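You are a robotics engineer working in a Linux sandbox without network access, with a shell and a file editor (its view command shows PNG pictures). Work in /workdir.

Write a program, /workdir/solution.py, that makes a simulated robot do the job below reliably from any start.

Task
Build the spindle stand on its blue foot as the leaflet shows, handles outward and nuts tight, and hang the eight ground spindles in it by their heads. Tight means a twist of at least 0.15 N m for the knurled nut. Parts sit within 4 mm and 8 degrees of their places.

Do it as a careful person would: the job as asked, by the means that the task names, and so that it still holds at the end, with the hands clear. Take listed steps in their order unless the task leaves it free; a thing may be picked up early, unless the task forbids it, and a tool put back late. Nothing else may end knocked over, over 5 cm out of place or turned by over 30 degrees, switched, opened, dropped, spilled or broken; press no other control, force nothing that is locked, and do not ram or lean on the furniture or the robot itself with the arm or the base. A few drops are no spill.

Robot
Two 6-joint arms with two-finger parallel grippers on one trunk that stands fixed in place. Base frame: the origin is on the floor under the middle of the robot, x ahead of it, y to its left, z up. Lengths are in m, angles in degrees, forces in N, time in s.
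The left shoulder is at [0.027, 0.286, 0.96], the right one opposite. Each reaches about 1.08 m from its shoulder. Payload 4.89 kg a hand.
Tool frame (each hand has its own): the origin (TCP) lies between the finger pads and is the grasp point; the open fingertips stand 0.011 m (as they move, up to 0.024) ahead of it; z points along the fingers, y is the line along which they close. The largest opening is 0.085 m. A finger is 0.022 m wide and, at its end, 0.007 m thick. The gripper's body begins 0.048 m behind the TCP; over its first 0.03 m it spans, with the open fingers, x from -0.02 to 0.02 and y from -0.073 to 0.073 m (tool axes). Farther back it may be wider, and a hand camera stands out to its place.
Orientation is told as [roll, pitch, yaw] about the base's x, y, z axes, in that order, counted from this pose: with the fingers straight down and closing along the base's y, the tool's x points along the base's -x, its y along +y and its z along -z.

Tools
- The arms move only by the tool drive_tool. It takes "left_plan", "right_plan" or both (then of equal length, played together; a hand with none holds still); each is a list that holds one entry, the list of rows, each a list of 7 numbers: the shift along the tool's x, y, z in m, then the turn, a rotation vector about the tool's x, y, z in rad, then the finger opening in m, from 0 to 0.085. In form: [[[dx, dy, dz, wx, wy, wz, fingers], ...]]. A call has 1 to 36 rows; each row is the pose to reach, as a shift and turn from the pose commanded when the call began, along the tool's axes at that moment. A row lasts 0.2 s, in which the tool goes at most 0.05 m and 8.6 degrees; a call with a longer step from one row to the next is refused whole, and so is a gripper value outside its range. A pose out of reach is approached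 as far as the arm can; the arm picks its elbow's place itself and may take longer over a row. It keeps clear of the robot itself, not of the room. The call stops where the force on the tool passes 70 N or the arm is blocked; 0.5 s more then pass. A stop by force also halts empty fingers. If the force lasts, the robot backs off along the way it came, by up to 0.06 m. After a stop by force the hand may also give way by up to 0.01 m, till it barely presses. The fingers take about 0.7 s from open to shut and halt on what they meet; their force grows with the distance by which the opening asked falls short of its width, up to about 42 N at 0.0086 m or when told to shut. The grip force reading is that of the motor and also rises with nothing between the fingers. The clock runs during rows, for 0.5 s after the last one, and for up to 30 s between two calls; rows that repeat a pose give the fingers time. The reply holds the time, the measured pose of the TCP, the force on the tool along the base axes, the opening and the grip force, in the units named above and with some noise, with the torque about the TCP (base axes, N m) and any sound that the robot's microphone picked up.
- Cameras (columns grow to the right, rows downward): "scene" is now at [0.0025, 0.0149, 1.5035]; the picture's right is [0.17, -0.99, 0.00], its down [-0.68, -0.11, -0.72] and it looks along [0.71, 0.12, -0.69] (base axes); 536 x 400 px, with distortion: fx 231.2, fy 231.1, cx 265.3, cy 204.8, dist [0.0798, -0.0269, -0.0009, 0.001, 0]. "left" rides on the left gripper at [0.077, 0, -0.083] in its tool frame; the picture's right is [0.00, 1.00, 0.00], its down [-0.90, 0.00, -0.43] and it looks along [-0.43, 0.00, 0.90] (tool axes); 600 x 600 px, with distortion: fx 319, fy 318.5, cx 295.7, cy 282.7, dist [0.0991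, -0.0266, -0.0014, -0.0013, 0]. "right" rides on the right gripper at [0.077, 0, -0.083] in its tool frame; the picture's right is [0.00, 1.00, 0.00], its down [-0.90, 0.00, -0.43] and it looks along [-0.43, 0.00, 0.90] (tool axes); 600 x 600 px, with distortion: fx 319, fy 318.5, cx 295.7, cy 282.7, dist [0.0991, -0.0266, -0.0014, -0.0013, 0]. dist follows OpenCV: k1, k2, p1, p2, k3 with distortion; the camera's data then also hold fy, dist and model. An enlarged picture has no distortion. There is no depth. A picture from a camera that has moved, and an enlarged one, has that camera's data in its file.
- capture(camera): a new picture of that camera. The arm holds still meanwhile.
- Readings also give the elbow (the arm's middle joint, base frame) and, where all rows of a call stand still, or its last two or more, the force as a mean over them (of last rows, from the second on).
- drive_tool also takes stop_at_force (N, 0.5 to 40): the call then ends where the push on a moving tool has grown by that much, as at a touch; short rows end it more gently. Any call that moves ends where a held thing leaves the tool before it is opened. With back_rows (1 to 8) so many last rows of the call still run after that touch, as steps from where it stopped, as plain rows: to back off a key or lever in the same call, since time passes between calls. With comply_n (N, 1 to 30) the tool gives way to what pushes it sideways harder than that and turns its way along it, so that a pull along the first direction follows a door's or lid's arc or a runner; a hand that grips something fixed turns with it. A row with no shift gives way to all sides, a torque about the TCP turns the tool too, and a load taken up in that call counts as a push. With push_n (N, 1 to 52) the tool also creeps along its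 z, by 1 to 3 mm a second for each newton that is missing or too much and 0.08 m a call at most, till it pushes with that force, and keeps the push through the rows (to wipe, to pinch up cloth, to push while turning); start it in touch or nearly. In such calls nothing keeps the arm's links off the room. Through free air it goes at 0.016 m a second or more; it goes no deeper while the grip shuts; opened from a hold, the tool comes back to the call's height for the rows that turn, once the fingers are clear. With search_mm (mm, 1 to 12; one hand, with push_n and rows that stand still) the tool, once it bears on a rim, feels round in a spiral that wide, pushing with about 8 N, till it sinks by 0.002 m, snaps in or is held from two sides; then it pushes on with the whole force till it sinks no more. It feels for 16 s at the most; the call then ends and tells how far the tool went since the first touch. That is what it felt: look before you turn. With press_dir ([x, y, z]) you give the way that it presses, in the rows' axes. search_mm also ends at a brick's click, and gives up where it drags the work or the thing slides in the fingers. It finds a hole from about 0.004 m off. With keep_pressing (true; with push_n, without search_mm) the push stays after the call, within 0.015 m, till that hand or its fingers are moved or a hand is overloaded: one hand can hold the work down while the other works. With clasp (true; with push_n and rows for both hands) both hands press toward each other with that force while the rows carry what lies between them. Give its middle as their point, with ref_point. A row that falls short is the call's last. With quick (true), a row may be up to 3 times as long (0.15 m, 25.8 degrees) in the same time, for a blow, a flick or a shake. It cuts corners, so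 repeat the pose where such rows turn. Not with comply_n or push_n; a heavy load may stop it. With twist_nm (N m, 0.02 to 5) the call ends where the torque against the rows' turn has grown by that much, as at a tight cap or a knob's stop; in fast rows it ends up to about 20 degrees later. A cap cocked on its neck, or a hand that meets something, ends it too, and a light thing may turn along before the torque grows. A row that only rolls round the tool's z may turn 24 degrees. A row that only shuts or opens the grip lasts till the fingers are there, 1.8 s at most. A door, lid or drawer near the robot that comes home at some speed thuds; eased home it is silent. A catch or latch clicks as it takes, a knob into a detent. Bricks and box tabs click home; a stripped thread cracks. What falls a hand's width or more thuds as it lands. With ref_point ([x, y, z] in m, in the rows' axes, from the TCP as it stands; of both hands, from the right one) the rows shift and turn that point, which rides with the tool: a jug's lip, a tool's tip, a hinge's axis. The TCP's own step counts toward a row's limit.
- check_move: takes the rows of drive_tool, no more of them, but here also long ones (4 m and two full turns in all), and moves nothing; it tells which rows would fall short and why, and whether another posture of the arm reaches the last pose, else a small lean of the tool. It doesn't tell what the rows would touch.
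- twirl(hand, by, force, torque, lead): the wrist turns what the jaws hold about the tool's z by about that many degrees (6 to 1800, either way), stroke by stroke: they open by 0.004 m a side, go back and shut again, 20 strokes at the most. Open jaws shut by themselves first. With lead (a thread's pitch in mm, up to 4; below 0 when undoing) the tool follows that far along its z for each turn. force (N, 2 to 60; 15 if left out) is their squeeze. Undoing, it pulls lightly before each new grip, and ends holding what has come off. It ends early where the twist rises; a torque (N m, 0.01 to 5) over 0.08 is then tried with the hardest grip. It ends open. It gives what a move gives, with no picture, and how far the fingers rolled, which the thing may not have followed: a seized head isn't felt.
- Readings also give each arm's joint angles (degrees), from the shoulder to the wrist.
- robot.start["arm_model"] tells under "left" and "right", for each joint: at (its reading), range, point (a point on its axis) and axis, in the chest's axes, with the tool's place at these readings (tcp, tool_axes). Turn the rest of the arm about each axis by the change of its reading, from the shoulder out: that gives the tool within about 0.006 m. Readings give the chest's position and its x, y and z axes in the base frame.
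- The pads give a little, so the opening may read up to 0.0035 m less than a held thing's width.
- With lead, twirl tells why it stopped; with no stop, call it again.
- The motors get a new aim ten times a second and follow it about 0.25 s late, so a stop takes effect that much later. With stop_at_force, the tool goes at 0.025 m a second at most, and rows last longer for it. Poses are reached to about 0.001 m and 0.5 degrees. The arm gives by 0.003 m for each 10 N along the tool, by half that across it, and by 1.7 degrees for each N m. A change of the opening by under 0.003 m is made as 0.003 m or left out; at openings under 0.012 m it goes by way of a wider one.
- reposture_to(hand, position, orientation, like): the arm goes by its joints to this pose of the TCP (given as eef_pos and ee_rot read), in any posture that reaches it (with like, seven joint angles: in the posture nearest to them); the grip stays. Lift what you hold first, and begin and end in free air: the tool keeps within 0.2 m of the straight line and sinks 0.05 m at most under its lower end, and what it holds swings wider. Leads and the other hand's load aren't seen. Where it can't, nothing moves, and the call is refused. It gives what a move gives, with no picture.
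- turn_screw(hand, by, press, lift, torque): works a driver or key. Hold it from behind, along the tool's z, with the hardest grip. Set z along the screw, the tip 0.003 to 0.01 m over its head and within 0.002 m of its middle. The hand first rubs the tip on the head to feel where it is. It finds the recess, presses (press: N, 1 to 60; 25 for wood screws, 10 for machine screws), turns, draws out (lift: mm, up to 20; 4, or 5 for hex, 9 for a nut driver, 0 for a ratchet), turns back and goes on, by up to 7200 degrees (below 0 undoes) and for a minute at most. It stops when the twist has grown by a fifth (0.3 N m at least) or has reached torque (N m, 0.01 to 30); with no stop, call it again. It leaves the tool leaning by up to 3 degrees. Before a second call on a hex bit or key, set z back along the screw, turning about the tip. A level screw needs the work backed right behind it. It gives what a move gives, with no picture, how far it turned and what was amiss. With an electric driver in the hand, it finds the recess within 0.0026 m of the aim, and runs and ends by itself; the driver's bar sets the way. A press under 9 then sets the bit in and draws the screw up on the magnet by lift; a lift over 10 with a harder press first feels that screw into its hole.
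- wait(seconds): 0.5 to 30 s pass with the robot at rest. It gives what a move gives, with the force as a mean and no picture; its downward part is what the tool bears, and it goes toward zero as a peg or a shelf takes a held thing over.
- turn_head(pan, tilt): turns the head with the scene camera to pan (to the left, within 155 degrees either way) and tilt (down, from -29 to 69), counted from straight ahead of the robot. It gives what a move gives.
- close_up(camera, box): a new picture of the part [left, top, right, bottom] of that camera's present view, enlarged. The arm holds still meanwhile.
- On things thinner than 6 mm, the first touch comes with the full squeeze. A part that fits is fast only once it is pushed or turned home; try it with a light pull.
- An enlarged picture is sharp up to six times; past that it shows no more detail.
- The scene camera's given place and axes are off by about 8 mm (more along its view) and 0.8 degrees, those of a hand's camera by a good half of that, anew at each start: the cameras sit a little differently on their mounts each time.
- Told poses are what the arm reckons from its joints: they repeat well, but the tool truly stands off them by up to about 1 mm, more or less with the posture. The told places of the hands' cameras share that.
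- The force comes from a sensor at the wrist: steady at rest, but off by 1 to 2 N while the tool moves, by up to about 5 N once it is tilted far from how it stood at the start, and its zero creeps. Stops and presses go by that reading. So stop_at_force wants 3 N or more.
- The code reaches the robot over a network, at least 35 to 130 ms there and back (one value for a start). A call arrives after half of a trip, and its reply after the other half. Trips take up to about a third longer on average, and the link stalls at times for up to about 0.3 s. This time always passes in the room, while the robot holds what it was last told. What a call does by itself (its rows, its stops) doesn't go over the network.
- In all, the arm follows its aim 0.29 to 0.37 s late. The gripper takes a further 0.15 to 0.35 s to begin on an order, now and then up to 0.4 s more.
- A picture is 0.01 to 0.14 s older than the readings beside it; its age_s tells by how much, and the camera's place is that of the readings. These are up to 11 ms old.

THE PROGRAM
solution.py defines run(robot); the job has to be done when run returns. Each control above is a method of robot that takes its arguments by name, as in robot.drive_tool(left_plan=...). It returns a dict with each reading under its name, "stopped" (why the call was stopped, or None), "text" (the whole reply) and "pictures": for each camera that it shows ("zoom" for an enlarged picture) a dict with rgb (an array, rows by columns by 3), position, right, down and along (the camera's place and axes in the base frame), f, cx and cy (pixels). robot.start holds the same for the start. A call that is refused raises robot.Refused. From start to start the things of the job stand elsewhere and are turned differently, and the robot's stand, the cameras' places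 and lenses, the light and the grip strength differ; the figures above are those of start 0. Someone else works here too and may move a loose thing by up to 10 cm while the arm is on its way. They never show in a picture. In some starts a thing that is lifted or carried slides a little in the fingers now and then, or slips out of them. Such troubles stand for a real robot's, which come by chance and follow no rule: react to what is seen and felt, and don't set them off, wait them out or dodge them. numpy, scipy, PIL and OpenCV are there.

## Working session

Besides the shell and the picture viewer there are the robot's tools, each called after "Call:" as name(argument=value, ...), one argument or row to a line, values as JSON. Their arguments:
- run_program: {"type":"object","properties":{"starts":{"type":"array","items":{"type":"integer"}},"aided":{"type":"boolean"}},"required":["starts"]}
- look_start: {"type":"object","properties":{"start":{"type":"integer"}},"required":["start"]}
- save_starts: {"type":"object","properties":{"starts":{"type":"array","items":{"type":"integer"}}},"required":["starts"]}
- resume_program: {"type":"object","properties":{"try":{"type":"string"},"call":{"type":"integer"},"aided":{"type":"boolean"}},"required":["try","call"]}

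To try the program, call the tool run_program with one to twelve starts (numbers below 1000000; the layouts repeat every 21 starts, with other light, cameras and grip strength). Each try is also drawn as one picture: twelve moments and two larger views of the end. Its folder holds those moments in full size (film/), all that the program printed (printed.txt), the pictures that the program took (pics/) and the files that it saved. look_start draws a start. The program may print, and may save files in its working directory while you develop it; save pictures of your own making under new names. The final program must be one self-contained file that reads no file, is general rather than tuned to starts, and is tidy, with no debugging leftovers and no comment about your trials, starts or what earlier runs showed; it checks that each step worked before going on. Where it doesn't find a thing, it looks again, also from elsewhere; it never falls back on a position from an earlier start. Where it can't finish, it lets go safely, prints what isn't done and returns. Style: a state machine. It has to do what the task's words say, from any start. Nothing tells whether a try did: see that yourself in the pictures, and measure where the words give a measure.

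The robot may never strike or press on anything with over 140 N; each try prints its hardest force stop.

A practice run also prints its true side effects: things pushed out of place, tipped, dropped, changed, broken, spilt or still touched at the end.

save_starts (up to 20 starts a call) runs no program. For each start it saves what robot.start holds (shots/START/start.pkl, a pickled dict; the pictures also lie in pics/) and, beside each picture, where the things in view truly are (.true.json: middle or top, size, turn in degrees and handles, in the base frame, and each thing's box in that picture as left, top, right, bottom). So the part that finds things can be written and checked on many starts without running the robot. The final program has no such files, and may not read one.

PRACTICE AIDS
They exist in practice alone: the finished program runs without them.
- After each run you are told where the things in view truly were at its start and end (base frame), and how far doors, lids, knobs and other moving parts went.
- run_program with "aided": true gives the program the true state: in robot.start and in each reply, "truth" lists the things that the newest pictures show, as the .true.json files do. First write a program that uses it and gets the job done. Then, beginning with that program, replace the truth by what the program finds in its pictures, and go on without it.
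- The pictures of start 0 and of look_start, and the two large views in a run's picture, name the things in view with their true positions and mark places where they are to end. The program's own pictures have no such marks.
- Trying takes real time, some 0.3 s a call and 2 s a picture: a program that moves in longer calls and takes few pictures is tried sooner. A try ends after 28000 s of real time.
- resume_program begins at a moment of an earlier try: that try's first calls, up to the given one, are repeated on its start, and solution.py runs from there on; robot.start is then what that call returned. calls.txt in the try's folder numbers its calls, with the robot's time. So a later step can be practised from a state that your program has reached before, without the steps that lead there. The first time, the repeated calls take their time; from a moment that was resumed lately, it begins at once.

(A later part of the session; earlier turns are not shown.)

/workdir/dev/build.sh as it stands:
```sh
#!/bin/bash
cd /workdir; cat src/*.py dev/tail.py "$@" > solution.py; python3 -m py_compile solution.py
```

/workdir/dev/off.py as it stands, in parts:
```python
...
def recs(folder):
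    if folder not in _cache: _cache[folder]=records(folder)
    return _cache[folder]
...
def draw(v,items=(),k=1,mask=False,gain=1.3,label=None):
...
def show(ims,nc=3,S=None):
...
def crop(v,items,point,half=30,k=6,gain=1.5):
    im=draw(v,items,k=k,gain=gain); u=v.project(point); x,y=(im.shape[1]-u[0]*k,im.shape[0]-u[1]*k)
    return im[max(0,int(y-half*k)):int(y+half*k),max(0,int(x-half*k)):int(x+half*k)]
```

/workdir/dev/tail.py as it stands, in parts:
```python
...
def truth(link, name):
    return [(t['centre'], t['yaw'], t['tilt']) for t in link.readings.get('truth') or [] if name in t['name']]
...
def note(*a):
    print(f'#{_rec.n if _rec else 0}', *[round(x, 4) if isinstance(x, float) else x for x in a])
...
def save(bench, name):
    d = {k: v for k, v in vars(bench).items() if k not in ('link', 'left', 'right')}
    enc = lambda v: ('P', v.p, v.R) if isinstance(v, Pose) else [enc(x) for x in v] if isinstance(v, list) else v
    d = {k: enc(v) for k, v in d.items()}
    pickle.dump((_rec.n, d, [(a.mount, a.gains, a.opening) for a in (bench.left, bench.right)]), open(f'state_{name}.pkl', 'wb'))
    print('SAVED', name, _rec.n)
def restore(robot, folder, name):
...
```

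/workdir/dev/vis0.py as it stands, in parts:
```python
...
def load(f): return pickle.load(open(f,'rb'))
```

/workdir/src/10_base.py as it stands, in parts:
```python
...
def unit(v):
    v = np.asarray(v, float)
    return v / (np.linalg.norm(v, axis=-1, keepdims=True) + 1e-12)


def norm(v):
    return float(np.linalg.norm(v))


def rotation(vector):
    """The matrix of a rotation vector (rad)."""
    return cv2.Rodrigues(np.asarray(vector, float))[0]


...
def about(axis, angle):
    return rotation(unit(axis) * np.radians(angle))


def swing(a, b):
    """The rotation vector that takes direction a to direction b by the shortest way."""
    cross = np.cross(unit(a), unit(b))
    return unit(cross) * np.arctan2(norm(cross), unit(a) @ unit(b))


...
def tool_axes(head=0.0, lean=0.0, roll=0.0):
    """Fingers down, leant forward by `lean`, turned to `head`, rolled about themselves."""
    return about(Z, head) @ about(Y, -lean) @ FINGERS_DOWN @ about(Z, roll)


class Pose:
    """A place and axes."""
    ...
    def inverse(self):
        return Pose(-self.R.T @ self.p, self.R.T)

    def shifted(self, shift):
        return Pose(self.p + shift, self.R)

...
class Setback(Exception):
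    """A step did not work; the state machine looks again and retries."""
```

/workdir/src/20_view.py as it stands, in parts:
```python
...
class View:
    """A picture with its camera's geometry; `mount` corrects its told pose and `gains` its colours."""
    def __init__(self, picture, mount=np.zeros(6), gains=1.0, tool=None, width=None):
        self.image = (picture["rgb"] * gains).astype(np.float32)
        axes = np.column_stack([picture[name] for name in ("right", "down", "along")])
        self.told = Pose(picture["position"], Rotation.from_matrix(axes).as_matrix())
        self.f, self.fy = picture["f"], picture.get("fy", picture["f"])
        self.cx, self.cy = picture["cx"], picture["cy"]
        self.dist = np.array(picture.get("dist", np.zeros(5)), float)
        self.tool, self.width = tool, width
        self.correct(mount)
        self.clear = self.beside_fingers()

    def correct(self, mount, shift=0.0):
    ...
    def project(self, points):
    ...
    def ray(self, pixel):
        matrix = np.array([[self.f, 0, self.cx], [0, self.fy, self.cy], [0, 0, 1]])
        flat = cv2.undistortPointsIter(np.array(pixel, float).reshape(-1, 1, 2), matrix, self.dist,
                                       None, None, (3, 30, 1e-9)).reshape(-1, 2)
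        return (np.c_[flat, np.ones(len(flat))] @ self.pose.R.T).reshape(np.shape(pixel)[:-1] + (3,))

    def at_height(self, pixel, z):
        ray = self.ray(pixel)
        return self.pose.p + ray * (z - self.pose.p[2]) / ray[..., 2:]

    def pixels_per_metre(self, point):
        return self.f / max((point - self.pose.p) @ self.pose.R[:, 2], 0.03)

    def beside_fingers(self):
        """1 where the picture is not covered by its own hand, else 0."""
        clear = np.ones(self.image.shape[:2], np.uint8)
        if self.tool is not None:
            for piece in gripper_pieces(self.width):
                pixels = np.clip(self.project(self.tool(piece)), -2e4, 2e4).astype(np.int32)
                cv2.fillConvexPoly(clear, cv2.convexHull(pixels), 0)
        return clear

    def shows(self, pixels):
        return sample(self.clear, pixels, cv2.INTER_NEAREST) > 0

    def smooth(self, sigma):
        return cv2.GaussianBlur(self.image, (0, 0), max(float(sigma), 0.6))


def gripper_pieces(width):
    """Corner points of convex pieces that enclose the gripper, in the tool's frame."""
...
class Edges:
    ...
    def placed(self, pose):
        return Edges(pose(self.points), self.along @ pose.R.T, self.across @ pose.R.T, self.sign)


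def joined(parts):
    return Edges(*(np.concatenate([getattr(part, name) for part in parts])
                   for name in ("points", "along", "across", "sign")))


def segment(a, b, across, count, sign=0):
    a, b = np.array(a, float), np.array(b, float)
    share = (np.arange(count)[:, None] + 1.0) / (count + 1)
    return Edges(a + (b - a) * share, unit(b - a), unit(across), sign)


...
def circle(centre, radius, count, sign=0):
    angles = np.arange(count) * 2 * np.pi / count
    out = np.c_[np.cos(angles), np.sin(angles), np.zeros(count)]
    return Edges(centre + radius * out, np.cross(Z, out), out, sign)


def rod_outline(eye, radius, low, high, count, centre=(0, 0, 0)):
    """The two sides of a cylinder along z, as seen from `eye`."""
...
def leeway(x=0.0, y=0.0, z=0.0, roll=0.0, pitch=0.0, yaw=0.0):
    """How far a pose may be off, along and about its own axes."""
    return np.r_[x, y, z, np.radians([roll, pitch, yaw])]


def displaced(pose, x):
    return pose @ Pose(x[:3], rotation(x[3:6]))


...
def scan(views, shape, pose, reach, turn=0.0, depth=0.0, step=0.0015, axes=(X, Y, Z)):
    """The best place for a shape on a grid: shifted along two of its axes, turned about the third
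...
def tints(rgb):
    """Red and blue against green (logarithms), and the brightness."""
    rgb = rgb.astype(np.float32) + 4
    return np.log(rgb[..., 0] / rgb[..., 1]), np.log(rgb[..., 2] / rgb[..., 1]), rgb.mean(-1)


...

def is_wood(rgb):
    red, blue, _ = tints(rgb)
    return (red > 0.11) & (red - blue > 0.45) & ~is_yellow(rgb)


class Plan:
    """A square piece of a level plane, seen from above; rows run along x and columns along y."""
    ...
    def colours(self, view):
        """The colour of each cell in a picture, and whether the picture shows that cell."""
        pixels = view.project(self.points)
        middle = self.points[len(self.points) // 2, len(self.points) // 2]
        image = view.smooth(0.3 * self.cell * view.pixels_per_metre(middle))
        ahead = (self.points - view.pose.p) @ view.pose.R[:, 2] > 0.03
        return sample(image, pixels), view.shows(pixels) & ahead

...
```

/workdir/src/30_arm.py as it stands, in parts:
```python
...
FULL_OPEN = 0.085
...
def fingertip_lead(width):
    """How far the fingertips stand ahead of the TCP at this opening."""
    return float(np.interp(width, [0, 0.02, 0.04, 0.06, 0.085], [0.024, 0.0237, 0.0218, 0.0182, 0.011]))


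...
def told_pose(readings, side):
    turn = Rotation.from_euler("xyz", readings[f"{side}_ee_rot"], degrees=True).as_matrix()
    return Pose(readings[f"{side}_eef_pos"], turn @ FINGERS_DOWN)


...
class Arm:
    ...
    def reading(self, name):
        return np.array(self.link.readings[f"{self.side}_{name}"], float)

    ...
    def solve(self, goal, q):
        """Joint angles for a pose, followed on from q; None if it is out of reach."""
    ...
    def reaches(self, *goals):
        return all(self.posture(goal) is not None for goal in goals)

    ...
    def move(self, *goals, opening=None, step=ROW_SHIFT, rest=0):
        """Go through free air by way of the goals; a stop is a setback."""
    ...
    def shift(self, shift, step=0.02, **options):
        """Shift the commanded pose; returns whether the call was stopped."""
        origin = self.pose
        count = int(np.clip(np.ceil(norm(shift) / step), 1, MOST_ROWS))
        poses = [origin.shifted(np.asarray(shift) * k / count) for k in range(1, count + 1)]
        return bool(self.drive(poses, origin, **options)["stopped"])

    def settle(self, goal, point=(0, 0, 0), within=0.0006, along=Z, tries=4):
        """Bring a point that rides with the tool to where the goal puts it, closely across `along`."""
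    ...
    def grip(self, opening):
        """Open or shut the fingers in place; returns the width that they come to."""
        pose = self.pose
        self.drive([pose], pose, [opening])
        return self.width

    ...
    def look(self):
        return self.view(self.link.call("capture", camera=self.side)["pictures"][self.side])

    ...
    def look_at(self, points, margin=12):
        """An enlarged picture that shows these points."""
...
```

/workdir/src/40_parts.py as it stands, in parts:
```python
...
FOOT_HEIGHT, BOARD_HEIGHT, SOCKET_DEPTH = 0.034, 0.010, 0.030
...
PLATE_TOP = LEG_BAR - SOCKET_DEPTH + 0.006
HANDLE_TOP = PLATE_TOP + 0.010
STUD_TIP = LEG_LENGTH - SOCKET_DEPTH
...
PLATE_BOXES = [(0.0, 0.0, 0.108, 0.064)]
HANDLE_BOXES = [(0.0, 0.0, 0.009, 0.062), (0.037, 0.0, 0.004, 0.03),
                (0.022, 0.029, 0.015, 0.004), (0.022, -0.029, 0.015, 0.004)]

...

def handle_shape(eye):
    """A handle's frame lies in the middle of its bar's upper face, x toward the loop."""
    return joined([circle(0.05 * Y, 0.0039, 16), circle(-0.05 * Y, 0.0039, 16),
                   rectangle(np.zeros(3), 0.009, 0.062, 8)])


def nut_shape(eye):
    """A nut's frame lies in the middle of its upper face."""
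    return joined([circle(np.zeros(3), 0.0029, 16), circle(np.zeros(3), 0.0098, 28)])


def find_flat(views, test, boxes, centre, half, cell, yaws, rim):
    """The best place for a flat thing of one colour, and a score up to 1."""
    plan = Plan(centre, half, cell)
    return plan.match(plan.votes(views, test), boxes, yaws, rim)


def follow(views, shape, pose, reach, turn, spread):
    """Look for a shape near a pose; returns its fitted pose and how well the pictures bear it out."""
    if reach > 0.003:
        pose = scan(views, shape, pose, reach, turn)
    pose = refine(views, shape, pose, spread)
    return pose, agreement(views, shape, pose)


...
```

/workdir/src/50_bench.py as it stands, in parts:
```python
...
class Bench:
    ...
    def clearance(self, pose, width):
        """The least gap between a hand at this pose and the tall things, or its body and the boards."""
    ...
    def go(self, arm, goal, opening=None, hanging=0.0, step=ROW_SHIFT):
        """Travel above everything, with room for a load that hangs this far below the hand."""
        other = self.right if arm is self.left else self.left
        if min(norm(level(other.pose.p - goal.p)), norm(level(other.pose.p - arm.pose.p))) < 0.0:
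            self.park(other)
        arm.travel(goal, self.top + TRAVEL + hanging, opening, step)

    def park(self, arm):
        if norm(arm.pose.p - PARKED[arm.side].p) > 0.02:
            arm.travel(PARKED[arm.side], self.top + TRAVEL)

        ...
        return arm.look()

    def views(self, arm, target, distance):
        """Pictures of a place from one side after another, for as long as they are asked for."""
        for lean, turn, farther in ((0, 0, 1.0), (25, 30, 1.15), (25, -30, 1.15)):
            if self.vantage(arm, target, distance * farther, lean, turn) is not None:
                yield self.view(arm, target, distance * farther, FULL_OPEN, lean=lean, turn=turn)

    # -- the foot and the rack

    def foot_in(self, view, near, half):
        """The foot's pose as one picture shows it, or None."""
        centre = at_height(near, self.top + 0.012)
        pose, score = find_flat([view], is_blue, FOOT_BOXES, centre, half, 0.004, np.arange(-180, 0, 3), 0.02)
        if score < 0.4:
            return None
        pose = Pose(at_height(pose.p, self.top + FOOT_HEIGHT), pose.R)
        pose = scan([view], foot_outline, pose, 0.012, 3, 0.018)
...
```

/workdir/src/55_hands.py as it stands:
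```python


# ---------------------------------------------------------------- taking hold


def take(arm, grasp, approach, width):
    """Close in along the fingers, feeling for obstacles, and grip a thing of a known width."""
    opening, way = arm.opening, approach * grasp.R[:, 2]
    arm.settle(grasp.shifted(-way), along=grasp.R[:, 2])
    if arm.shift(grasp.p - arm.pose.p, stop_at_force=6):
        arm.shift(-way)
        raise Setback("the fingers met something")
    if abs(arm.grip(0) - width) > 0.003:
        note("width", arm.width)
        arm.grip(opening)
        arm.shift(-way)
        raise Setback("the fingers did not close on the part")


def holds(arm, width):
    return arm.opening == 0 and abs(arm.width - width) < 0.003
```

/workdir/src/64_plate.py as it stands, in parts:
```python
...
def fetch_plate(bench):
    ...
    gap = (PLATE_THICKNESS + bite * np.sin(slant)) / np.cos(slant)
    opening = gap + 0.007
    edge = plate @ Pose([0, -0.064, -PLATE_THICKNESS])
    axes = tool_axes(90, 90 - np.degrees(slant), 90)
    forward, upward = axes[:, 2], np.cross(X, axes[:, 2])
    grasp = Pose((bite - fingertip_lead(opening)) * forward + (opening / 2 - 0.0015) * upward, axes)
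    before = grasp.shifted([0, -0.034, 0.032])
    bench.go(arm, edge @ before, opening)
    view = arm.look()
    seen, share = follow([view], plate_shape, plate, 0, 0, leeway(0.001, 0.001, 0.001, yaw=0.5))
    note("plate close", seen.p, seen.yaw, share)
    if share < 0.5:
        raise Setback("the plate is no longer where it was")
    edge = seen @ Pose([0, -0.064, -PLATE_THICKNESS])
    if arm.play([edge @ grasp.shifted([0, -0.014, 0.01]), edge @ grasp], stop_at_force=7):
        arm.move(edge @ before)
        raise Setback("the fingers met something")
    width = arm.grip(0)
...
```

Call:
resume_program(
  try="010_start1",
  call=123,
  aided=true,
)

```text
start 1: the program ran to its end; ended at 301 s after 29 calls; force stops 0; side effects: none; picture: runs/012_start1/film.png
truly, at the start (base frame, m): stand foot middle [0.782, 0.113, 0.757], turned 154.0 degrees; hole plate middle [0.846, 0.438, 0.775], turned -86.0 degrees; lifting handle middle [0.637, 0.563, 0.754], turned -140.0 degrees; lifting handle middle [0.714, 0.402, 0.754], turned -82.0 degrees; stand leg middle [0.715, -0.09, 0.83], turned -90.0 degrees; stand leg middle [0.715, -0.15, 0.83], turned -90.0 degrees; stand leg middle [0.715, -0.21, 0.83], turned -90.0 degrees; stand leg middle [0.715, -0.27, 0.83], turned -90.0 degrees; ground spindle middle [0.835, -0.068, 0.772], turned -90.0 degrees; ground spindle middle [0.835, -0.1, 0.772], turned -90.0 degrees; ground spindle middle [0.835, -0.132, 0.772], turned -90.0 degrees; ground spindle middle [0.835, -0.164, 0.772], turned -90.0 degrees; ground spindle middle [0.835, -0.196, 0.772], turned -90.0 degrees; ground spindle middle [0.835, -0.228, 0.772], turned -90.0 degrees; ground spindle middle [0.835, -0.26, 0.772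], turned -90.0 degrees; ground spindle middle [0.835, -0.292, 0.772], turned -90.0 degrees
truly, at the end (base frame, m): stand foot middle [0.699, 0.126, 0.757], turned 90.0 degrees; hole plate middle [0.699, 0.127, 0.877], turned -90.0 degrees; lifting handle middle [0.713, 0.402, 0.754], turned -82.0 degrees; stand leg middle [0.749, 0.031, 0.824], turned -90.0 degrees; stand leg middle [0.649, 0.031, 0.824], turned -90.0 degrees; ground spindle middle [0.835, -0.068, 0.772], turned -90.0 degrees; ground spindle middle [0.835, -0.1, 0.772], turned -90.0 degrees; ground spindle middle [0.835, -0.132, 0.772], turned -90.0 degrees; ground spindle middle [0.835, -0.164, 0.772], turned -90.0 degrees; ground spindle middle [0.835, -0.196, 0.772], turned -90.0 degrees; ground spindle middle [0.835, -0.228, 0.772], turned -90.0 degrees; ground spindle middle [0.835, -0.26, 0.772], turned -90.0 degrees; ground spindle middle [0.835, -0.292, 0.772], turned -90.0 degrees; knurled nut middle [0.574, -0.11, 0.748], turned 20.0 degrees; knurled nut middle [0.662, -0.156, 0.758], turned -131.0 degrees; knurled nut middle [0.645, -0.21, 0.758], turned -90.0 degrees
#125 plate 0.9089 [0.8478 0.4376 0.7777] -86.1899 0.0978 0.5909
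#127 plate 0.8874 [0.8487 0.4373 0.7777] -86.2603 0.0521 0.8295
#129 plate close [0.8487 0.4379 0.7774] -86.1947 0.9007
#132 pinched 0.0253 0.0265 [-3.1  0.3  3.3] [ 0.02 -1.05 -0.02]
#134 tipped 0.0065 [-0.9  0.7  0. ] [-0.07 -0.9  -0.17]
#136 lifted 0.006 [-1.6  0.7 -5.1] [-0.04 -0.34 -0.08]
#140 stand by right [0.6997 0.1268 0.773 ] -90.1736 0.6055
#142 plate in hand [-5.2292  0.1055 -1.0726] -0.0671 0.0072 0.5511 0.0053
#146 plate in hand [-0.0921  0.8868 -1.0908] -0.0608 0.2367 0.7784 0.001
#147 lowered [ -0.5999   0.9845 106.1544] [-2.5  0.5 -1. ] [ 0.   -0.2  -0.06]
#150 plate seated [ -0.2396   1.1877 105.7362] 0.1585 0.6818
SAVED plate 152
```

```bash
cd /workdir && python3 - <<'EOF'
s=open('src/64_plate.py').read()
s=s.replace("    arm.look()\n","")
open('src/64_plate.py','w').write(s)

s=open('src/20_view.py').read()
a=s.index('        self.clear = self.beside_fingers()'); 
s=s.replace('''        self.clear = self.beside_fingers()
''','''        self.clear = np.ones(self.image.shape[:2], np.uint8)
        for piece in gripper_pieces(width) if tool else []:
            self.hide(tool(piece))
''')
a=s.index('    def beside_fingers'); b=s.index('    def shows')
s=s[:a]+'''    def hide(self, points):
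        """Leave out the part of the picture that the convex body with these corners covers."""
        pixels = np.clip(self.project(points), -2e4, 2e4).astype(np.int32)
        cv2.fillConvexPoly(self.clear, cv2.convexHull(pixels), 0)

'''+s[b:]
open('src/20_view.py','w').write(s)

s=open('src/40_parts.py').read()
a=s.index('def handle_shape'); b=s.index('def nut_shape')
s=s[:a]+'''def handle_shape(eye):
    """A handle's frame lies in the middle of its bar's upper face, x toward the loop."""
    loop = Pose([0.037, 0, -0.005], about(X, 90))
    return joined([circle(0.05 * Y, 0.0038, 16), circle(-0.05 * Y, 0.0038, 16),
                   segment([-0.009, -0.062, 0], [-0.009, 0.062, 0], -X, 14),
                   segment([0.009, -0.062, 0], [0.009, 0.062, 0], X, 14),
                   *(segment([-0.009, y, 0], [0.009, y, 0], y * Y, 4) for y in (-0.062, 0.062)),
                   rod_outline(loop.inverse()(eye), 0.004, -0.02, 0.02, 6).placed(loop)])


'''+s[b:]
s=s.replace('''def find_flat(''','''def box_corners(half_x, half_y, low, high):
    return np.array(list(product((-half_x, half_x), (-half_y, half_y), (low, high))))


def find_flat(''')
open('src/40_parts.py','w').write(s)

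s=open('src/55_hands.py').read()
s=s.replace("def take(arm, grasp, approach, width):","def take(arm, grasp, approach, width, slack=0.002):")
s=s.replace("    if arm.shift(grasp.p - arm.pose.p, stop_at_force=6):\n","    if arm.shift(grasp.p - arm.pose.p, stop_at_force=6) and norm(grasp.p - arm.pose.p) > slack:\n")
open('src/55_hands.py','w').write(s)

s=open('src/50_bench.py').read()
s=s.replace('''    # -- the foot and the rack
''','''    def without_stand(self, view):
        """The picture, with the stand's upper part left out."""
        view.hide(self.stand(box_corners(0.142, 0.07, PLATE_TOP - 0.01, STUD_TIP + 0.005)))
        return view

    def follow_plate(self, view, reach=0.006):
        """Measure the stand again by the plate that lies on it."""
        guess = self.stand @ Pose(PLATE_TOP * Z)
        plate, share = follow([view], plate_holes, guess, reach, 1, leeway(0.002, 0.002, yaw=0.5))
        note("stand by plate", (plate.p - guess.p) * 1e3, plate.yaw - guess.yaw, share)
        if share < 0.5:
            raise Setback("the stand is no longer where it was")
        self.stand = plate @ Pose(-PLATE_TOP * Z)

    # -- the foot and the rack
''')
open('src/50_bench.py','w').write(s)
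EOF
cat > src/66_handles.py <<'EOF'


# ---------------------------------------------------------------- step 4: the handles

BAR_WIDTH, BAR_HEIGHT = 0.018, 0.010


def handle_in(bench, view, near, half):
    """The rough pose of a handle that lies about in a picture, or None."""
    centre = at_height(near, bench.top + BOARD_HEIGHT + 0.007)
    pose, score = find_flat([bench.without_stand(view)], is_green, HANDLE_BOXES, centre, half, 0.002,
                            np.arange(0, 360, 6), 0.008)
    note("handle", pose.p, pose.yaw, score)
    return pose.shifted(0.003 * Z) if score > 0.35 else None


def find_handle(bench):
    """Find a handle that is not on the stand, and measure it from two sides."""
    arm = bench.left
    for place in ([-0.33, 0.0, 0], [-0.5, 0.0, 0], [0.0, 0.0, 0]):
        target = at_height(bench.stand(place), bench.top)
        for view in bench.views(arm, target, 0.38):
            handle = handle_in(bench, view, target, 0.33)
            if handle is None:
                continue
            views = [bench.view(arm, handle.p, 0.27, lean=lean, turn=turn) for lean, turn in ((25, -40), (0, 0))]
            handle = handle_in(bench, views[-1], handle.p, 0.17)
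            if handle is None:
                continue
            fits = []
            for roll, pitch in ((0, 0), (12, 0), (-12, 0), (0, 15), (0, -15)):
                guess = displaced(handle, leeway(roll=roll, pitch=pitch))
                guess = scan(views[::-1], handle_shape, guess, 0.006, 4, 0.009)
                fits.append(follow(views, handle_shape, guess, 0, 0, leeway(0.003, 0.003, 0.003, 6, 8, 3)))
                note("  fit", fits[-1][0].p, fits[-1][0].yaw, fits[-1][0].tilt, fits[-1][1])
                if fits[-1][1] > 0.8:
                    break
            handle, share = max(fits, key=lambda fit: fit[1])
            if share > 0.55:
                return handle
    raise Setback("no handle was found")


def fetch_handle(bench):
    """Take a handle by its bar; returns its pose in the hand."""
    arm, handle = bench.left, find_handle(bench)
    opening = 0.029
    height = fingertip_lead(BAR_WIDTH) - BAR_HEIGHT + 0.0015
    grasps = [handle @ Pose(height * Z, tool_axes(head)) for head in (90, -90)]
    grasps = [grasp for grasp in grasps if arm.reaches(grasp, grasp.shifted(0.1 * Z))]
    if not grasps:
        raise Setback("the handle is out of reach")
    grasp = max(grasps, key=lambda grasp: min(bench.clearance(grasp, opening), 0.03) - 0.01 * grasp.R[0, 0])
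    note("grasp", grasp.p, bench.clearance(grasp, opening))
    bench.go(arm, grasp.shifted(-0.025 * grasp.R[:, 2]), opening)
    seen, share = follow([arm.look()], handle_shape, handle, 0, 0, leeway(0.001, 0.001, yaw=1))
    note("handle close", (seen.p - handle.p) * 1e3, share)
    if share < 0.4:
        raise Setback("the handle is no longer where it was")
    take(arm, seen @ handle.inverse() @ grasp, 0.025, BAR_WIDTH, slack=0.005)
    held = arm.pose.inverse() @ seen
    arm.shift(0.03 * Z, step=0.01)
    return held


def handle_place(stand, end):
    """The pose of the handle at one end (1 or -1) of the stand, its loop outward."""
    return stand @ Pose([0.095 * end, 0, HANDLE_TOP], about(Z, 90 - 90 * end))


def seat_handle(bench, held, end):
    """Lower the handle in the hand over the two studs at one end of the stand."""
    arm = bench.left
    above = STUD_TIP - PLATE_TOP + 0.005

    def hand_over():
        return handle_place(bench.stand, end).shifted(above * Z) @ held.inverse()

    bench.go(arm, hand_over())
    for attempt in range(4):
        if not holds(arm, BAR_WIDTH):
            raise Setback("the handle has left the hand")
        view = arm.look()
        bench.follow_plate(view)
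        handle, share = follow([view], handle_shape, arm.pose @ held, 0.006, 1, leeway(0.002, 0.002, 0.002, 3, 1, 1))
        note("handle in hand", (handle.p - (arm.pose @ held).p) * 1e3, handle.tilt, share)
        held = arm.pose.inverse() @ handle
        arm.settle(hand_over(), held.p, within=0.0004)
        arm.shift(-(above + 0.003) * Z, step=0.005, stop_at_force=6)
        height = ((arm.pose @ held).p - handle_place(bench.stand, end).p)[2]
        note("lowered", ((arm.pose @ held).p - handle_place(bench.stand, end).p) * 1e3, arm.force, arm.reading("wrist_torque"))
        if height < 0.012:
            break
        arm.move(hand_over(), step=0.01)
    else:
        raise Setback("the handle would not go over the studs")
    arm.grip(0.03)
    arm.shift(0.05 * Z)
    place = handle_place(bench.stand, end)
    handle, share = follow([arm.look()], handle_shape, place, 0, 0, leeway(0.001, 0.001, 0.002, 2, 2, 1))
    note("handle seated", (handle.p - place.p) * 1e3, handle.tilt, share)
EOF
cat > dev/e4.py <<'EOF'
def run(robot):
    b=restore(robot,'012_start1','plate'); L,R=b.left,b.right
    for end in (1,-1):
        held=fetch_handle(b); seat_handle(b,held,end)
    save(b,'handles')
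    t=b.rack([-0.08,0.03,0.01])
    b.view(L,t,0.3,FULL_OPEN); b.park(L)
    b.view(R,t,0.3); print(truth(b.link,'nut'))
    for n in ([0.662,-0.156,0.765],[0.574,-0.11,0.755]):
        n=np.array(n)
        for lean,turn in ((0,0),(35,0)):
            b.view(R,n,0.17,lean=lean,turn=turn); R.look_at([n],45)
EOF
dev/build.sh dev/e4.py
```

```text
(no output)
```

Call:
resume_program(
  try="012_start1",
  call=152,
  aided=true,
)

```text
start 1: the program ran to its end; ended at 391 s after 61 calls; force stops 0; side effects: none; picture: runs/013_start1/film.png
truly, at the start (base frame, m): stand foot middle [0.782, 0.113, 0.757], turned 154.0 degrees; hole plate middle [0.846, 0.438, 0.775], turned -86.0 degrees; lifting handle middle [0.637, 0.563, 0.754], turned -140.0 degrees; lifting handle middle [0.714, 0.402, 0.754], turned -82.0 degrees; stand leg middle [0.715, -0.09, 0.83], turned -90.0 degrees; stand leg middle [0.715, -0.15, 0.83], turned -90.0 degrees; stand leg middle [0.715, -0.21, 0.83], turned -90.0 degrees; stand leg middle [0.715, -0.27, 0.83], turned -90.0 degrees; ground spindle middle [0.835, -0.068, 0.772], turned -90.0 degrees; ground spindle middle [0.835, -0.1, 0.772], turned -90.0 degrees; ground spindle middle [0.835, -0.132, 0.772], turned -90.0 degrees; ground spindle middle [0.835, -0.164, 0.772], turned -90.0 degrees; ground spindle middle [0.835, -0.196, 0.772], turned -90.0 degrees; ground spindle middle [0.835, -0.228, 0.772], turned -90.0 degrees; ground spindle middle [0.835, -0.26, 0.772], turned -90.0 degrees; ground spindle middle [0.835, -0.292, 0.772], turned -90.0 degrees
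truly, at the end (base frame, m): stand foot middle [0.699, 0.126, 0.757], turned 90.0 degrees; hole plate middle [0.699, 0.127, 0.877], turned -90.0 degrees; lifting handle middle [0.7, 0.237, 0.884], turned 89.0 degrees; lifting handle middle [0.699, 0.016, 0.884], turned -90.0 degrees; stand leg middle [0.749, 0.221, 0.824], turned -90.0 degrees; stand leg middle [0.749, 0.031, 0.824], turned -90.0 degrees; stand leg middle [0.649, 0.221, 0.824], turned -90.0 degrees; stand leg middle [0.649, 0.031, 0.824], turned -90.0 degrees; ground spindle middle [0.835, -0.068, 0.772], turned -90.0 degrees; ground spindle middle [0.835, -0.1, 0.772], turned -90.0 degrees; ground spindle middle [0.835, -0.132, 0.772], turned -90.0 degrees; ground spindle middle [0.835, -0.164, 0.772], turned -90.0 degrees; ground spindle middle [0.835, -0.196, 0.772], turned -90.0 degrees; ground spindle middle [0.835, -0.228, 0.772], turned -90.0 degrees; ground spindle middle [0.835, -0.26, 0.772], turned -90.0 degrees; ground spindle middle [0.835, -0.292, 0.772], turned -90.0 degrees
#154 handle [0.7132 0.4187 0.7565] -84.0 0.7561
#158 handle [0.7132 0.4187 0.7565] -84.0 0.7655
#158   fit [0.7128 0.4173 0.758 ] -82.4484 0.4475 0.75
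#158   fit [0.712  0.4171 0.7503] -81.2019 11.219 0.5062
#158   fit [0.7119 0.4167 0.7509] -82.8216 9.3718 0.5312
#158   fit [0.7127 0.4173 0.7582] -82.4308 11.1955 0.6875
#158   fit [0.7126 0.4173 0.7589] -82.4956 10.4783 0.6875
#158 grasp [0.7128 0.4172 0.7733] 0.0774
#160 handle close [-0.1922  0.3237  0.0028] 0.9487
#166 stand by plate [-0.2151  0.071   0.    ] 0.0716 1.0
#166 handle in hand [-0.2364 -0.8599  0.3208] 0.144 0.971
#169 lowered [ 0.4453 -0.031  -0.8934] [ 0.3 -0.2  1.4] [0.06 0.17 0.  ]
#172 handle seated [ 0.0791 -0.0012 -0.4365] 0.3571 0.7625
#174 handle [0.6526 0.5748 0.7565] -138.0 0.7247
#178 handle [0.6506 0.5748 0.7565] -138.0 0.7609
#178   fit [0.6501 0.5729 0.7592] -138.0419 1.4954 0.5812
#178   fit [0.65  0.574 0.756] -139.4081 6.7596 0.6062
#178   fit [0.6494 0.5715 0.7687] -136.0156 9.7096 0.5062
#178   fit [0.6504 0.5728 0.7588] -137.8 21.5102 0.5188
#178   fit [0.6508 0.5735 0.7589] -138.779 13.8481 0.5938
#178 grasp [0.6488 0.5754 0.7711] 0.0726
#180 handle close [0.4624 0.3682 0.0021] 0.8846
#188 stand by plate [-0.4344 -0.43    0.    ] -0.0347 0.9524
#188 handle in hand [ 2.7399 -0.6536 -0.3374] 0.4768 0.7808
#193 lowered [-0.3576 -0.3578 -1.2144] [ 0.1 -1.1  3.4] [0.11 0.2  0.03]
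#196 handle seated [ 0.0794 -0.1206 -0.2404] 0.7443 0.6875
SAVED handles 196
[([0.574, -0.11, 0.748], 20.0, 180)]
```

```bash
cd /workdir && python3 - <<'EOF'
exec(open('/workdir/dev/off.py').read())
n,d,arms=pickle.load(open(f'/workdir/runs/010_start1/state_foot.pkl','rb')); M=arms[0][0]; MR=arms[1][0]
f='013_start1'
print([(k,kw.get('camera')) for k,name,kw,r in recs(f) if r.get('pictures') and k>196])
for k,name,kw,r in recs(f):
    if k>196 and r.get('truth'): print(k,[(t['centre'],t['size'],t['tilt'],t['foot_top_z']) for t in r['truth'] if 'nut' in t['name']])
H=Pose([0.7128,0.4173,0.7595],about(Z,-82.4))
ims=[crop(view(f,n,M),[(handle_shape,H)],H.p,85,3) for n in (156,158)]
ks=[k for k,name,kw,r in recs(f) if name=='close_up']
ims+=[draw(view(f,n,MR),label=n) for n in [ks[0]-3]+ks]
show(ims,4,450)
EOF
```

```text
[(198, 'left'), (201, 'right'), (203, 'right'), (204, 'right'), (206, 'right'), (207, 'right'), (209, 'right'), (210, 'right'), (212, 'right'), (213, 'right')]
197 []
198 [([0.574, -0.11, 0.748], [0.022, 0.022, 0.016], 180, [0.74, 0.756]), ([0.662, -0.156, 0.758], [0.022, 0.022, 0.016], 0, [0.75, 0.766])]
199 [([0.574, -0.11, 0.748], [0.022, 0.022, 0.016], 180, [0.74, 0.756]), ([0.662, -0.156, 0.758], [0.022, 0.022, 0.016], 0, [0.75, 0.766])]
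200 [([0.574, -0.11, 0.748], [0.022, 0.022, 0.016], 180, [0.74, 0.756]), ([0.662, -0.156, 0.758], [0.022, 0.022, 0.016], 0, [0.75, 0.766])]
201 [([0.574, -0.11, 0.748], [0.022, 0.022, 0.016], 180, [0.74, 0.756])]
202 [([0.574, -0.11, 0.748], [0.022, 0.022, 0.016], 180, [0.74, 0.756])]
203 [([0.574, -0.11, 0.748], [0.022, 0.022, 0.016], 180, [0.74, 0.756]), ([0.662, -0.156, 0.758], [0.022, 0.022, 0.016], 0, [0.75, 0.766])]
204 [([0.574, -0.11, 0.748], [0.022, 0.022, 0.016], 180, [0.74, 0.756]), ([0.662, -0.156, 0.758], [0.022, 0.022, 0.016], 0, [0.75, 0.766])]
205 [([0.574, -0.11, 0.748], [0.022, 0.022, 0.016], 180, [0.74, 0.756]), ([0.662, -0.156, 0.758], [0.022, 0.022, 0.016], 0, [0.75, 0.766])]
206 [([0.574, -0.11, 0.748], [0.022, 0.022, 0.016], 180, [0.74, 0.756]), ([0.662, -0.156, 0.758], [0.022, 0.022, 0.016], 0, [0.75, 0.766])]
207 [([0.574, -0.11, 0.748], [0.022, 0.022, 0.016], 180, [0.74, 0.756]), ([0.662, -0.156, 0.758], [0.022, 0.022, 0.016], 0, [0.75, 0.766])]
208 [([0.574, -0.11, 0.748], [0.022, 0.022, 0.016], 180, [0.74, 0.756]), ([0.662, -0.156, 0.758], [0.022, 0.022, 0.016], 0, [0.75, 0.766])]
209 [([0.574, -0.11, 0.748], [0.022, 0.022, 0.016], 180, [0.74, 0.756]), ([0.662, -0.156, 0.758], [0.022, 0.022, 0.016], 0, [0.75, 0.766])]
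210 [([0.574, -0.11, 0.748], [0.022, 0.022, 0.016], 180, [0.74, 0.756]), ([0.662, -0.156, 0.758], [0.022, 0.022, 0.016], 0, [0.75, 0.766])]
211 [([0.574, -0.11, 0.748], [0.022, 0.022, 0.016], 180, [0.74, 0.756]), ([0.662, -0.156, 0.758], [0.022, 0.022, 0.016], 0, [0.75, 0.766])]
212 []
213 []
```

View /workdir/pics/m.png

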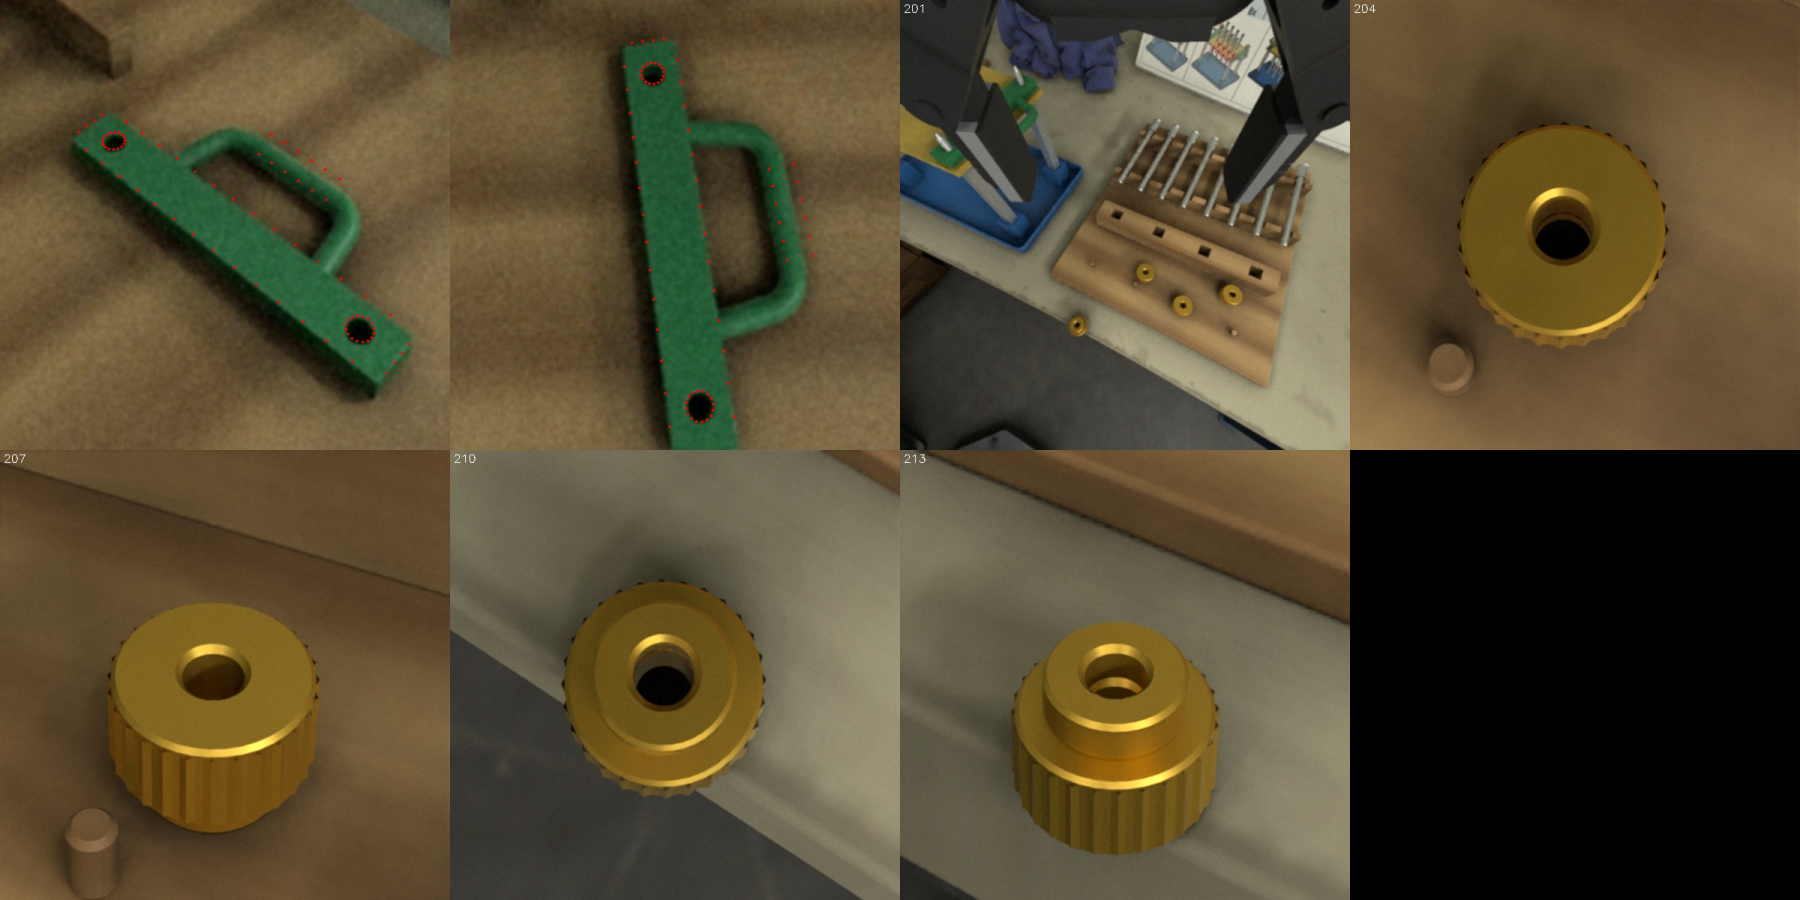

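```bash
cd /workdir && python3 - <<'EOF'
exec(open('/workdir/dev/off.py').read())
import json
ims=[]
for s in range(20):
    st=pickle.load(open(f'/workdir/shots/{s}/start.pkl','rb'))
    T=json.load(open(f'/workdir/shots/{s}/pics/000_scene.true.json'))['things']
    c=np.mean([t['centre'] for t in T if 'leg' in t['name']],0)
    v=View(st['pictures']['right'],np.zeros(6),1.0,told_pose(st,'right'),0.085)
    pl=Plan(np.array([c[0]-0.07,c[1],0.764]),0.19,0.0008); col,seen=pl.colours(v)
    im=np.ascontiguousarray(np.clip(col*1.4,0,255).astype(np.uint8)[::-1,::-1][110:370]); cv2.putText(im,str(s),(4,16),0,0.6,(255,255,255),1); ims.append(im)
cv2.imwrite('pics/m.png',np.vstack([np.hstack(ims[i:i+4]) for i in range(0,20,4)])[:,:,::-1])
EOF
```

```text
(no output)
```

View /workdir/pics/m.png

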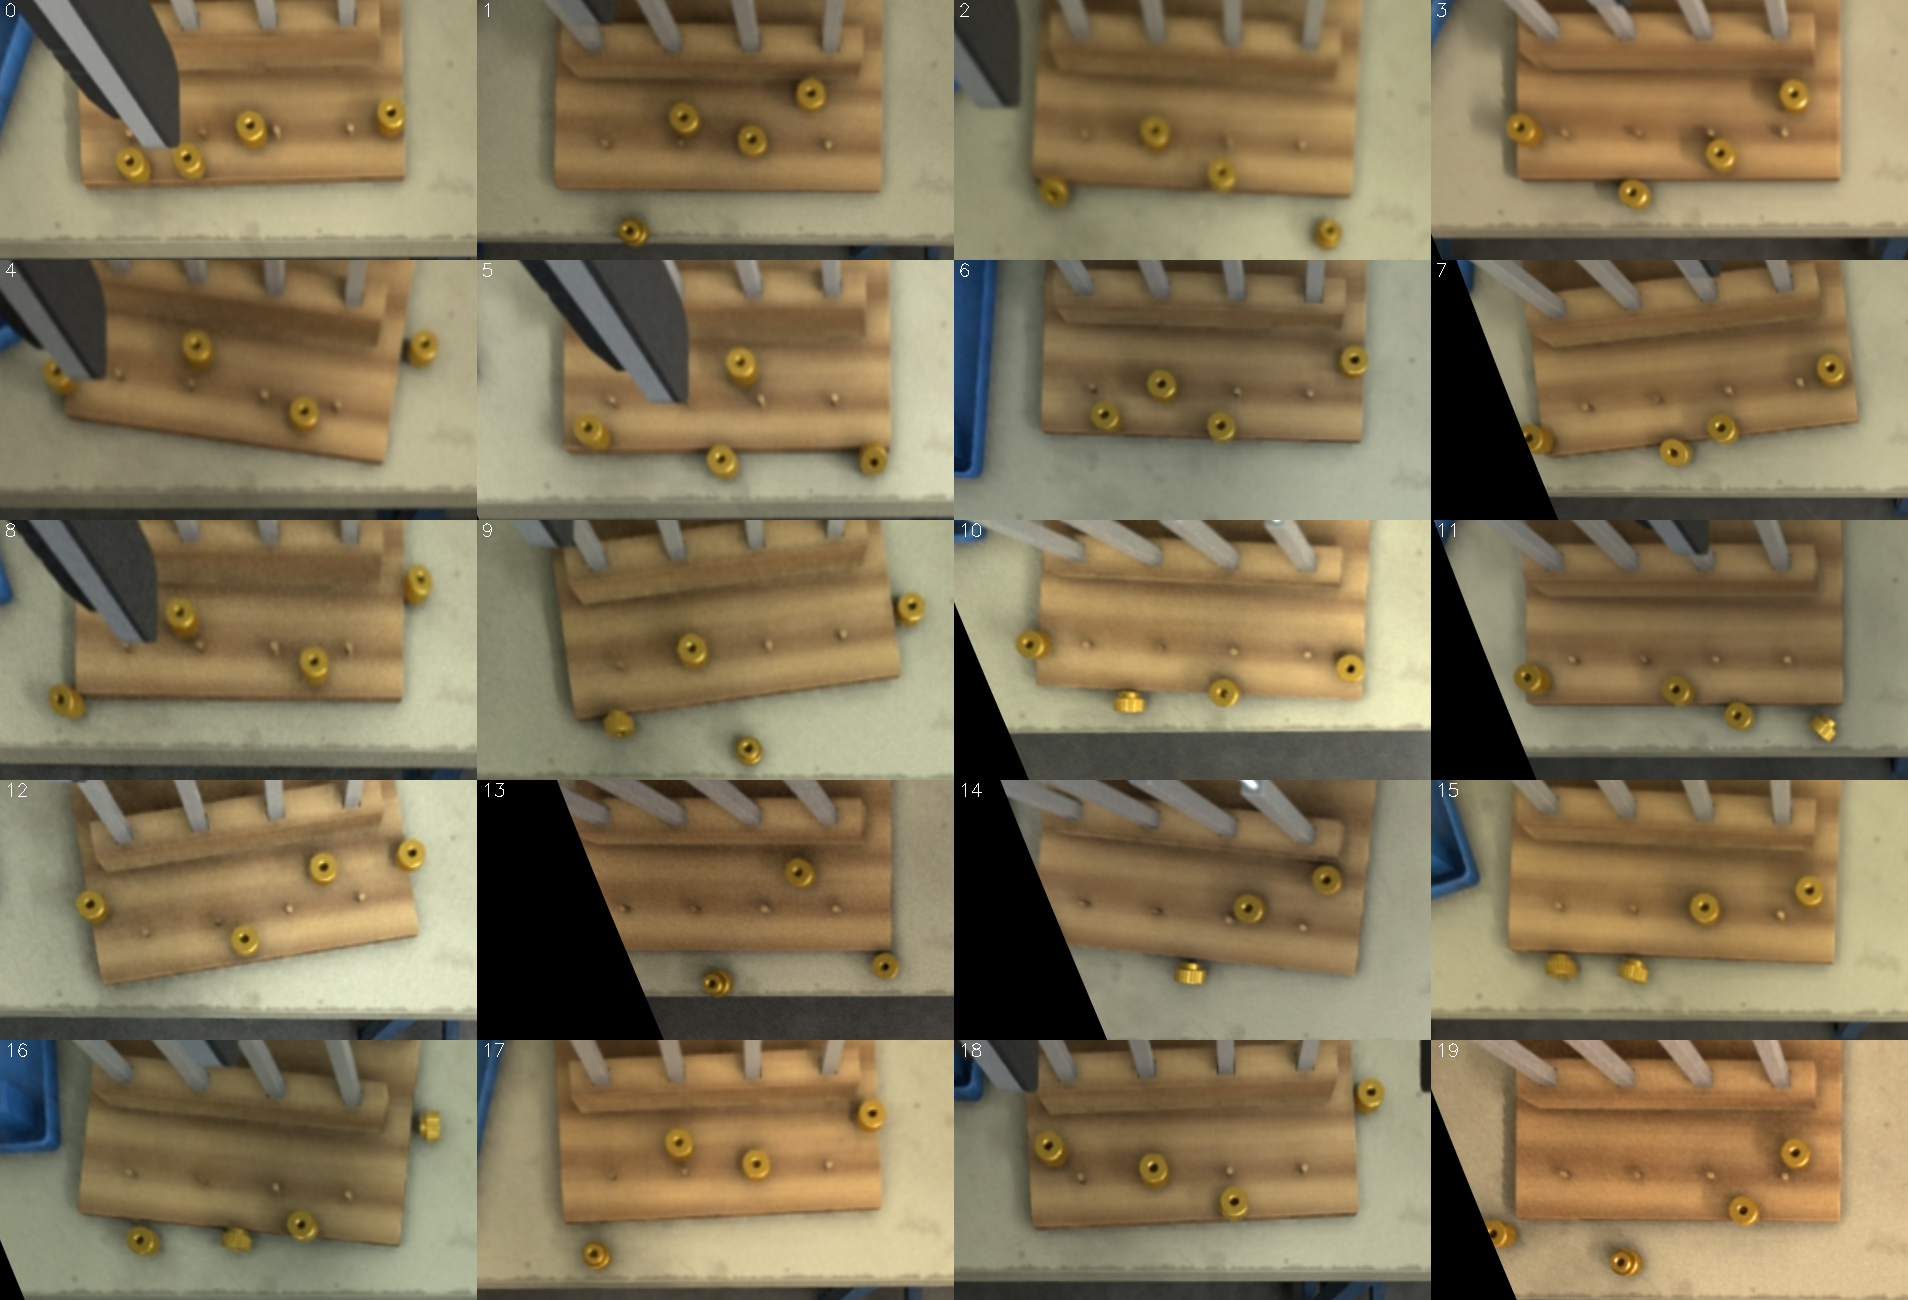

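```bash
cd /workdir && sed -i 's/loop = Pose(\[0.037, 0, -0.005\]/loop = Pose([0.0335, 0, -0.005]/; s/(0.037, 0.0, 0.004, 0.03),/(0.0335, 0.0, 0.004, 0.03),/; s/(0.022, 0.029, 0.015, 0.004), (0.022, -0.029, 0.015, 0.004)/(0.02, 0.03, 0.012, 0.004), (0.02, -0.03, 0.012, 0.004)/' src/40_parts.py
cat > src/68_nuts.py <<'EOF'


# ---------------------------------------------------------------- step 5: the nuts

# A nut's frame lies in the middle of its knurl, z pointing away from the collar.
KNURL_RADIUS, KNURL_HALF, COLLAR_END = 0.0105, 0.0055, 0.0105
NUT_RIMS = np.array([(KNURL_HALF, 0.0098), (KNURL_HALF - 0.0007, KNURL_RADIUS), (0.0007 - KNURL_HALF, KNURL_RADIUS),
                     (-COLLAR_END, 0.0068)])


def nut_reach(axes, normals):
    """How far a nut stands out from its middle along each normal, for each direction of its axis."""
    along = (axes @ normals.T)[..., None]
    return (along * NUT_RIMS[:, 0] + np.sqrt(np.maximum(1 - along ** 2, 0)) * NUT_RIMS[:, 1]).max(-1)


def brass_outline(view, near, radius):
    """The normals of planes through the camera that touch the brass thing near a place, or None."""
    scale, middle = view.pixels_per_metre(near), view.project(near)
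    rows, columns = np.indices(view.clear.shape)
    away = np.hypot(columns - middle[0], rows - middle[1])
    mask = is_brass(view.smooth(0.0002 * scale)) & (away < radius * scale) & (view.clear > 0)
    size = max(int(0.0012 * scale), 2)
    mask = cv2.morphologyEx(mask.astype(np.uint8), cv2.MORPH_OPEN, np.ones((size | 1,) * 2, np.uint8))
    labels = cv2.connectedComponents(mask)[1]
    counts = np.bincount(labels[(away < 0.012 * scale) & (labels > 0)], minlength=1)
    if counts.max() < (0.008 * scale) ** 2:
        return None
    hull = cv2.convexHull(np.argwhere(labels == counts.argmax())[:, ::-1].astype(np.float32))[:, 0]
    rays, sight = unit(view.ray(hull)), unit(near - view.pose.p)
    flat = rays / (rays @ sight)[:, None] - sight
    first = unit(np.cross(sight, view.pose.R[:, 0]))
    outward = np.array([about(sight, angle) @ first for angle in range(0, 360, 12)])
    return unit(outward - (flat @ outward.T).max(0)[:, None] * sight)


def fit_nut(views, near):
    """The pose of the nut whose outline fits the pictures best, and the misfit; None if they show none."""
    count = 3000
    height = 1 - (2 * np.arange(count) + 1) / count
    turn = np.arange(count) * np.pi * (3 - np.sqrt(5))
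    axes = np.c_[np.sqrt(1 - height ** 2)[:, None] * np.c_[np.cos(turn), np.sin(turn)], height]
    for radius in (0.024, 0.016):
        outlines = [(view, brass_outline(view, near, radius)) for view in views]
        outlines = [(view, normals) for view, normals in outlines if normals is not None]
        if len(outlines) < 2:
            return None, np.inf
        normals = np.vstack([normals for _, normals in outlines])
        aims = np.concatenate([normals @ view.pose.p for view, normals in outlines]) - nut_reach(axes, normals)
        weights = np.ones_like(aims)
        for _ in range(6):
            middles = np.linalg.solve(np.einsum("kn,ni,nj->kij", weights, normals, normals),
                                      ((weights * aims) @ normals)[..., None])[..., 0]
            misses = middles @ normals.T - aims
            weights = 1 / (1 + (misses / 0.0004) ** 2)
        misfits = np.minimum(np.abs(misses), 0.001).mean(1)
        best = misfits.argmin()
        near = middles[best]
    note("   reverse", misfits[axes @ axes[best] < 0].min() * 1e3)
    return Pose(near, rotation(swing(Z, axes[best]))), misfits[best]
EOF
python3 - <<'EOF'
s=open('/workdir/src/20_view.py').read()
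s=s.replace('''def is_wood(''','''def is_brass(rgb):
    red, blue, _ = tints(rgb)
    return (blue < -0.75) & (blue + 0.8 * red < -0.55)


def is_wood(''')
open('/workdir/src/20_view.py','w').write(s)
EOF
cat > dev/t.py <<'EOF'
exec(open('/workdir/dev/off.py').read())
n,d,arms=pickle.load(open(f'/workdir/runs/010_start1/state_foot.pkl','rb')); M=arms[0][0]; MR=arms[1][0]
f='013_start1'; ims=[]
for ks,c in (((204,207),[0.662,-0.156,0.76]),((210,213),[0.574,-0.11,0.75])):
    vs=[view(f,k,MR) for k in ks]; t=time.time()
    p,e=fit_nut(vs,np.array(c)); print(p.p,p.R[:,2],p.tilt,e*1e3,time.time()-t)
    for v in vs:
        pts=np.vstack([circle(z*Z,r,40).points for z,r in NUT_RIMS])
        ims.append(draw(v,[p(pts)])); r,b,_=tints(v.smooth(1)); ims.append(np.dstack([is_brass(v.smooth(1))*255,-b*150,r*400])[::-1,::-1])
        u=v.project(p.p).astype(int); print([ (round(float(r[u[1],u[0]+k]),2),round(float(b[u[1],u[0]+k]),2)) for k in (-200,-160,-110,-70,70,110,160,200)])
show(ims,4,450)
EOF
python3 dev/t.py
```

```text
#0    reverse 0.3798
[ 0.6619 -0.1552  0.7601] [-0.4767 -0.6037  0.639 ] 50.28270762764283 0.3745933845575983 0.14080572128295898
[(0.22, -0.39), (0.22, -0.39), (0.24, -1.08), (0.22, -1.04), (0.23, -1.03), (0.22, -1.08), (0.26, -0.43), (0.24, -0.43)]
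[(0.21, -0.42), (0.21, -0.44), (0.23, -1.05), (0.23, -1.04), (0.23, -1.03), (0.22, -1.07), (0.25, -0.5), (0.24, -0.45)]
#0    reverse 0.3427
[ 0.5746 -0.1091  0.7442] [-0.1048  0.1464 -0.9837] 169.63025817016904 0.3393556810278069 0.1375746726989746
[(0.04, -0.21), (0.05, -0.21), (0.26, -1.11), (0.24, -1.06), (0.23, -1.07), (0.25, -1.11), (0.04, -0.2), (0.0, -0.11)]
[(0.05, -0.19), (0.04, -0.21), (0.27, -1.11), (0.33, -1.33), (0.34, -1.42), (0.24, -1.1), (0.05, -0.24), (0.05, -0.22)]
```

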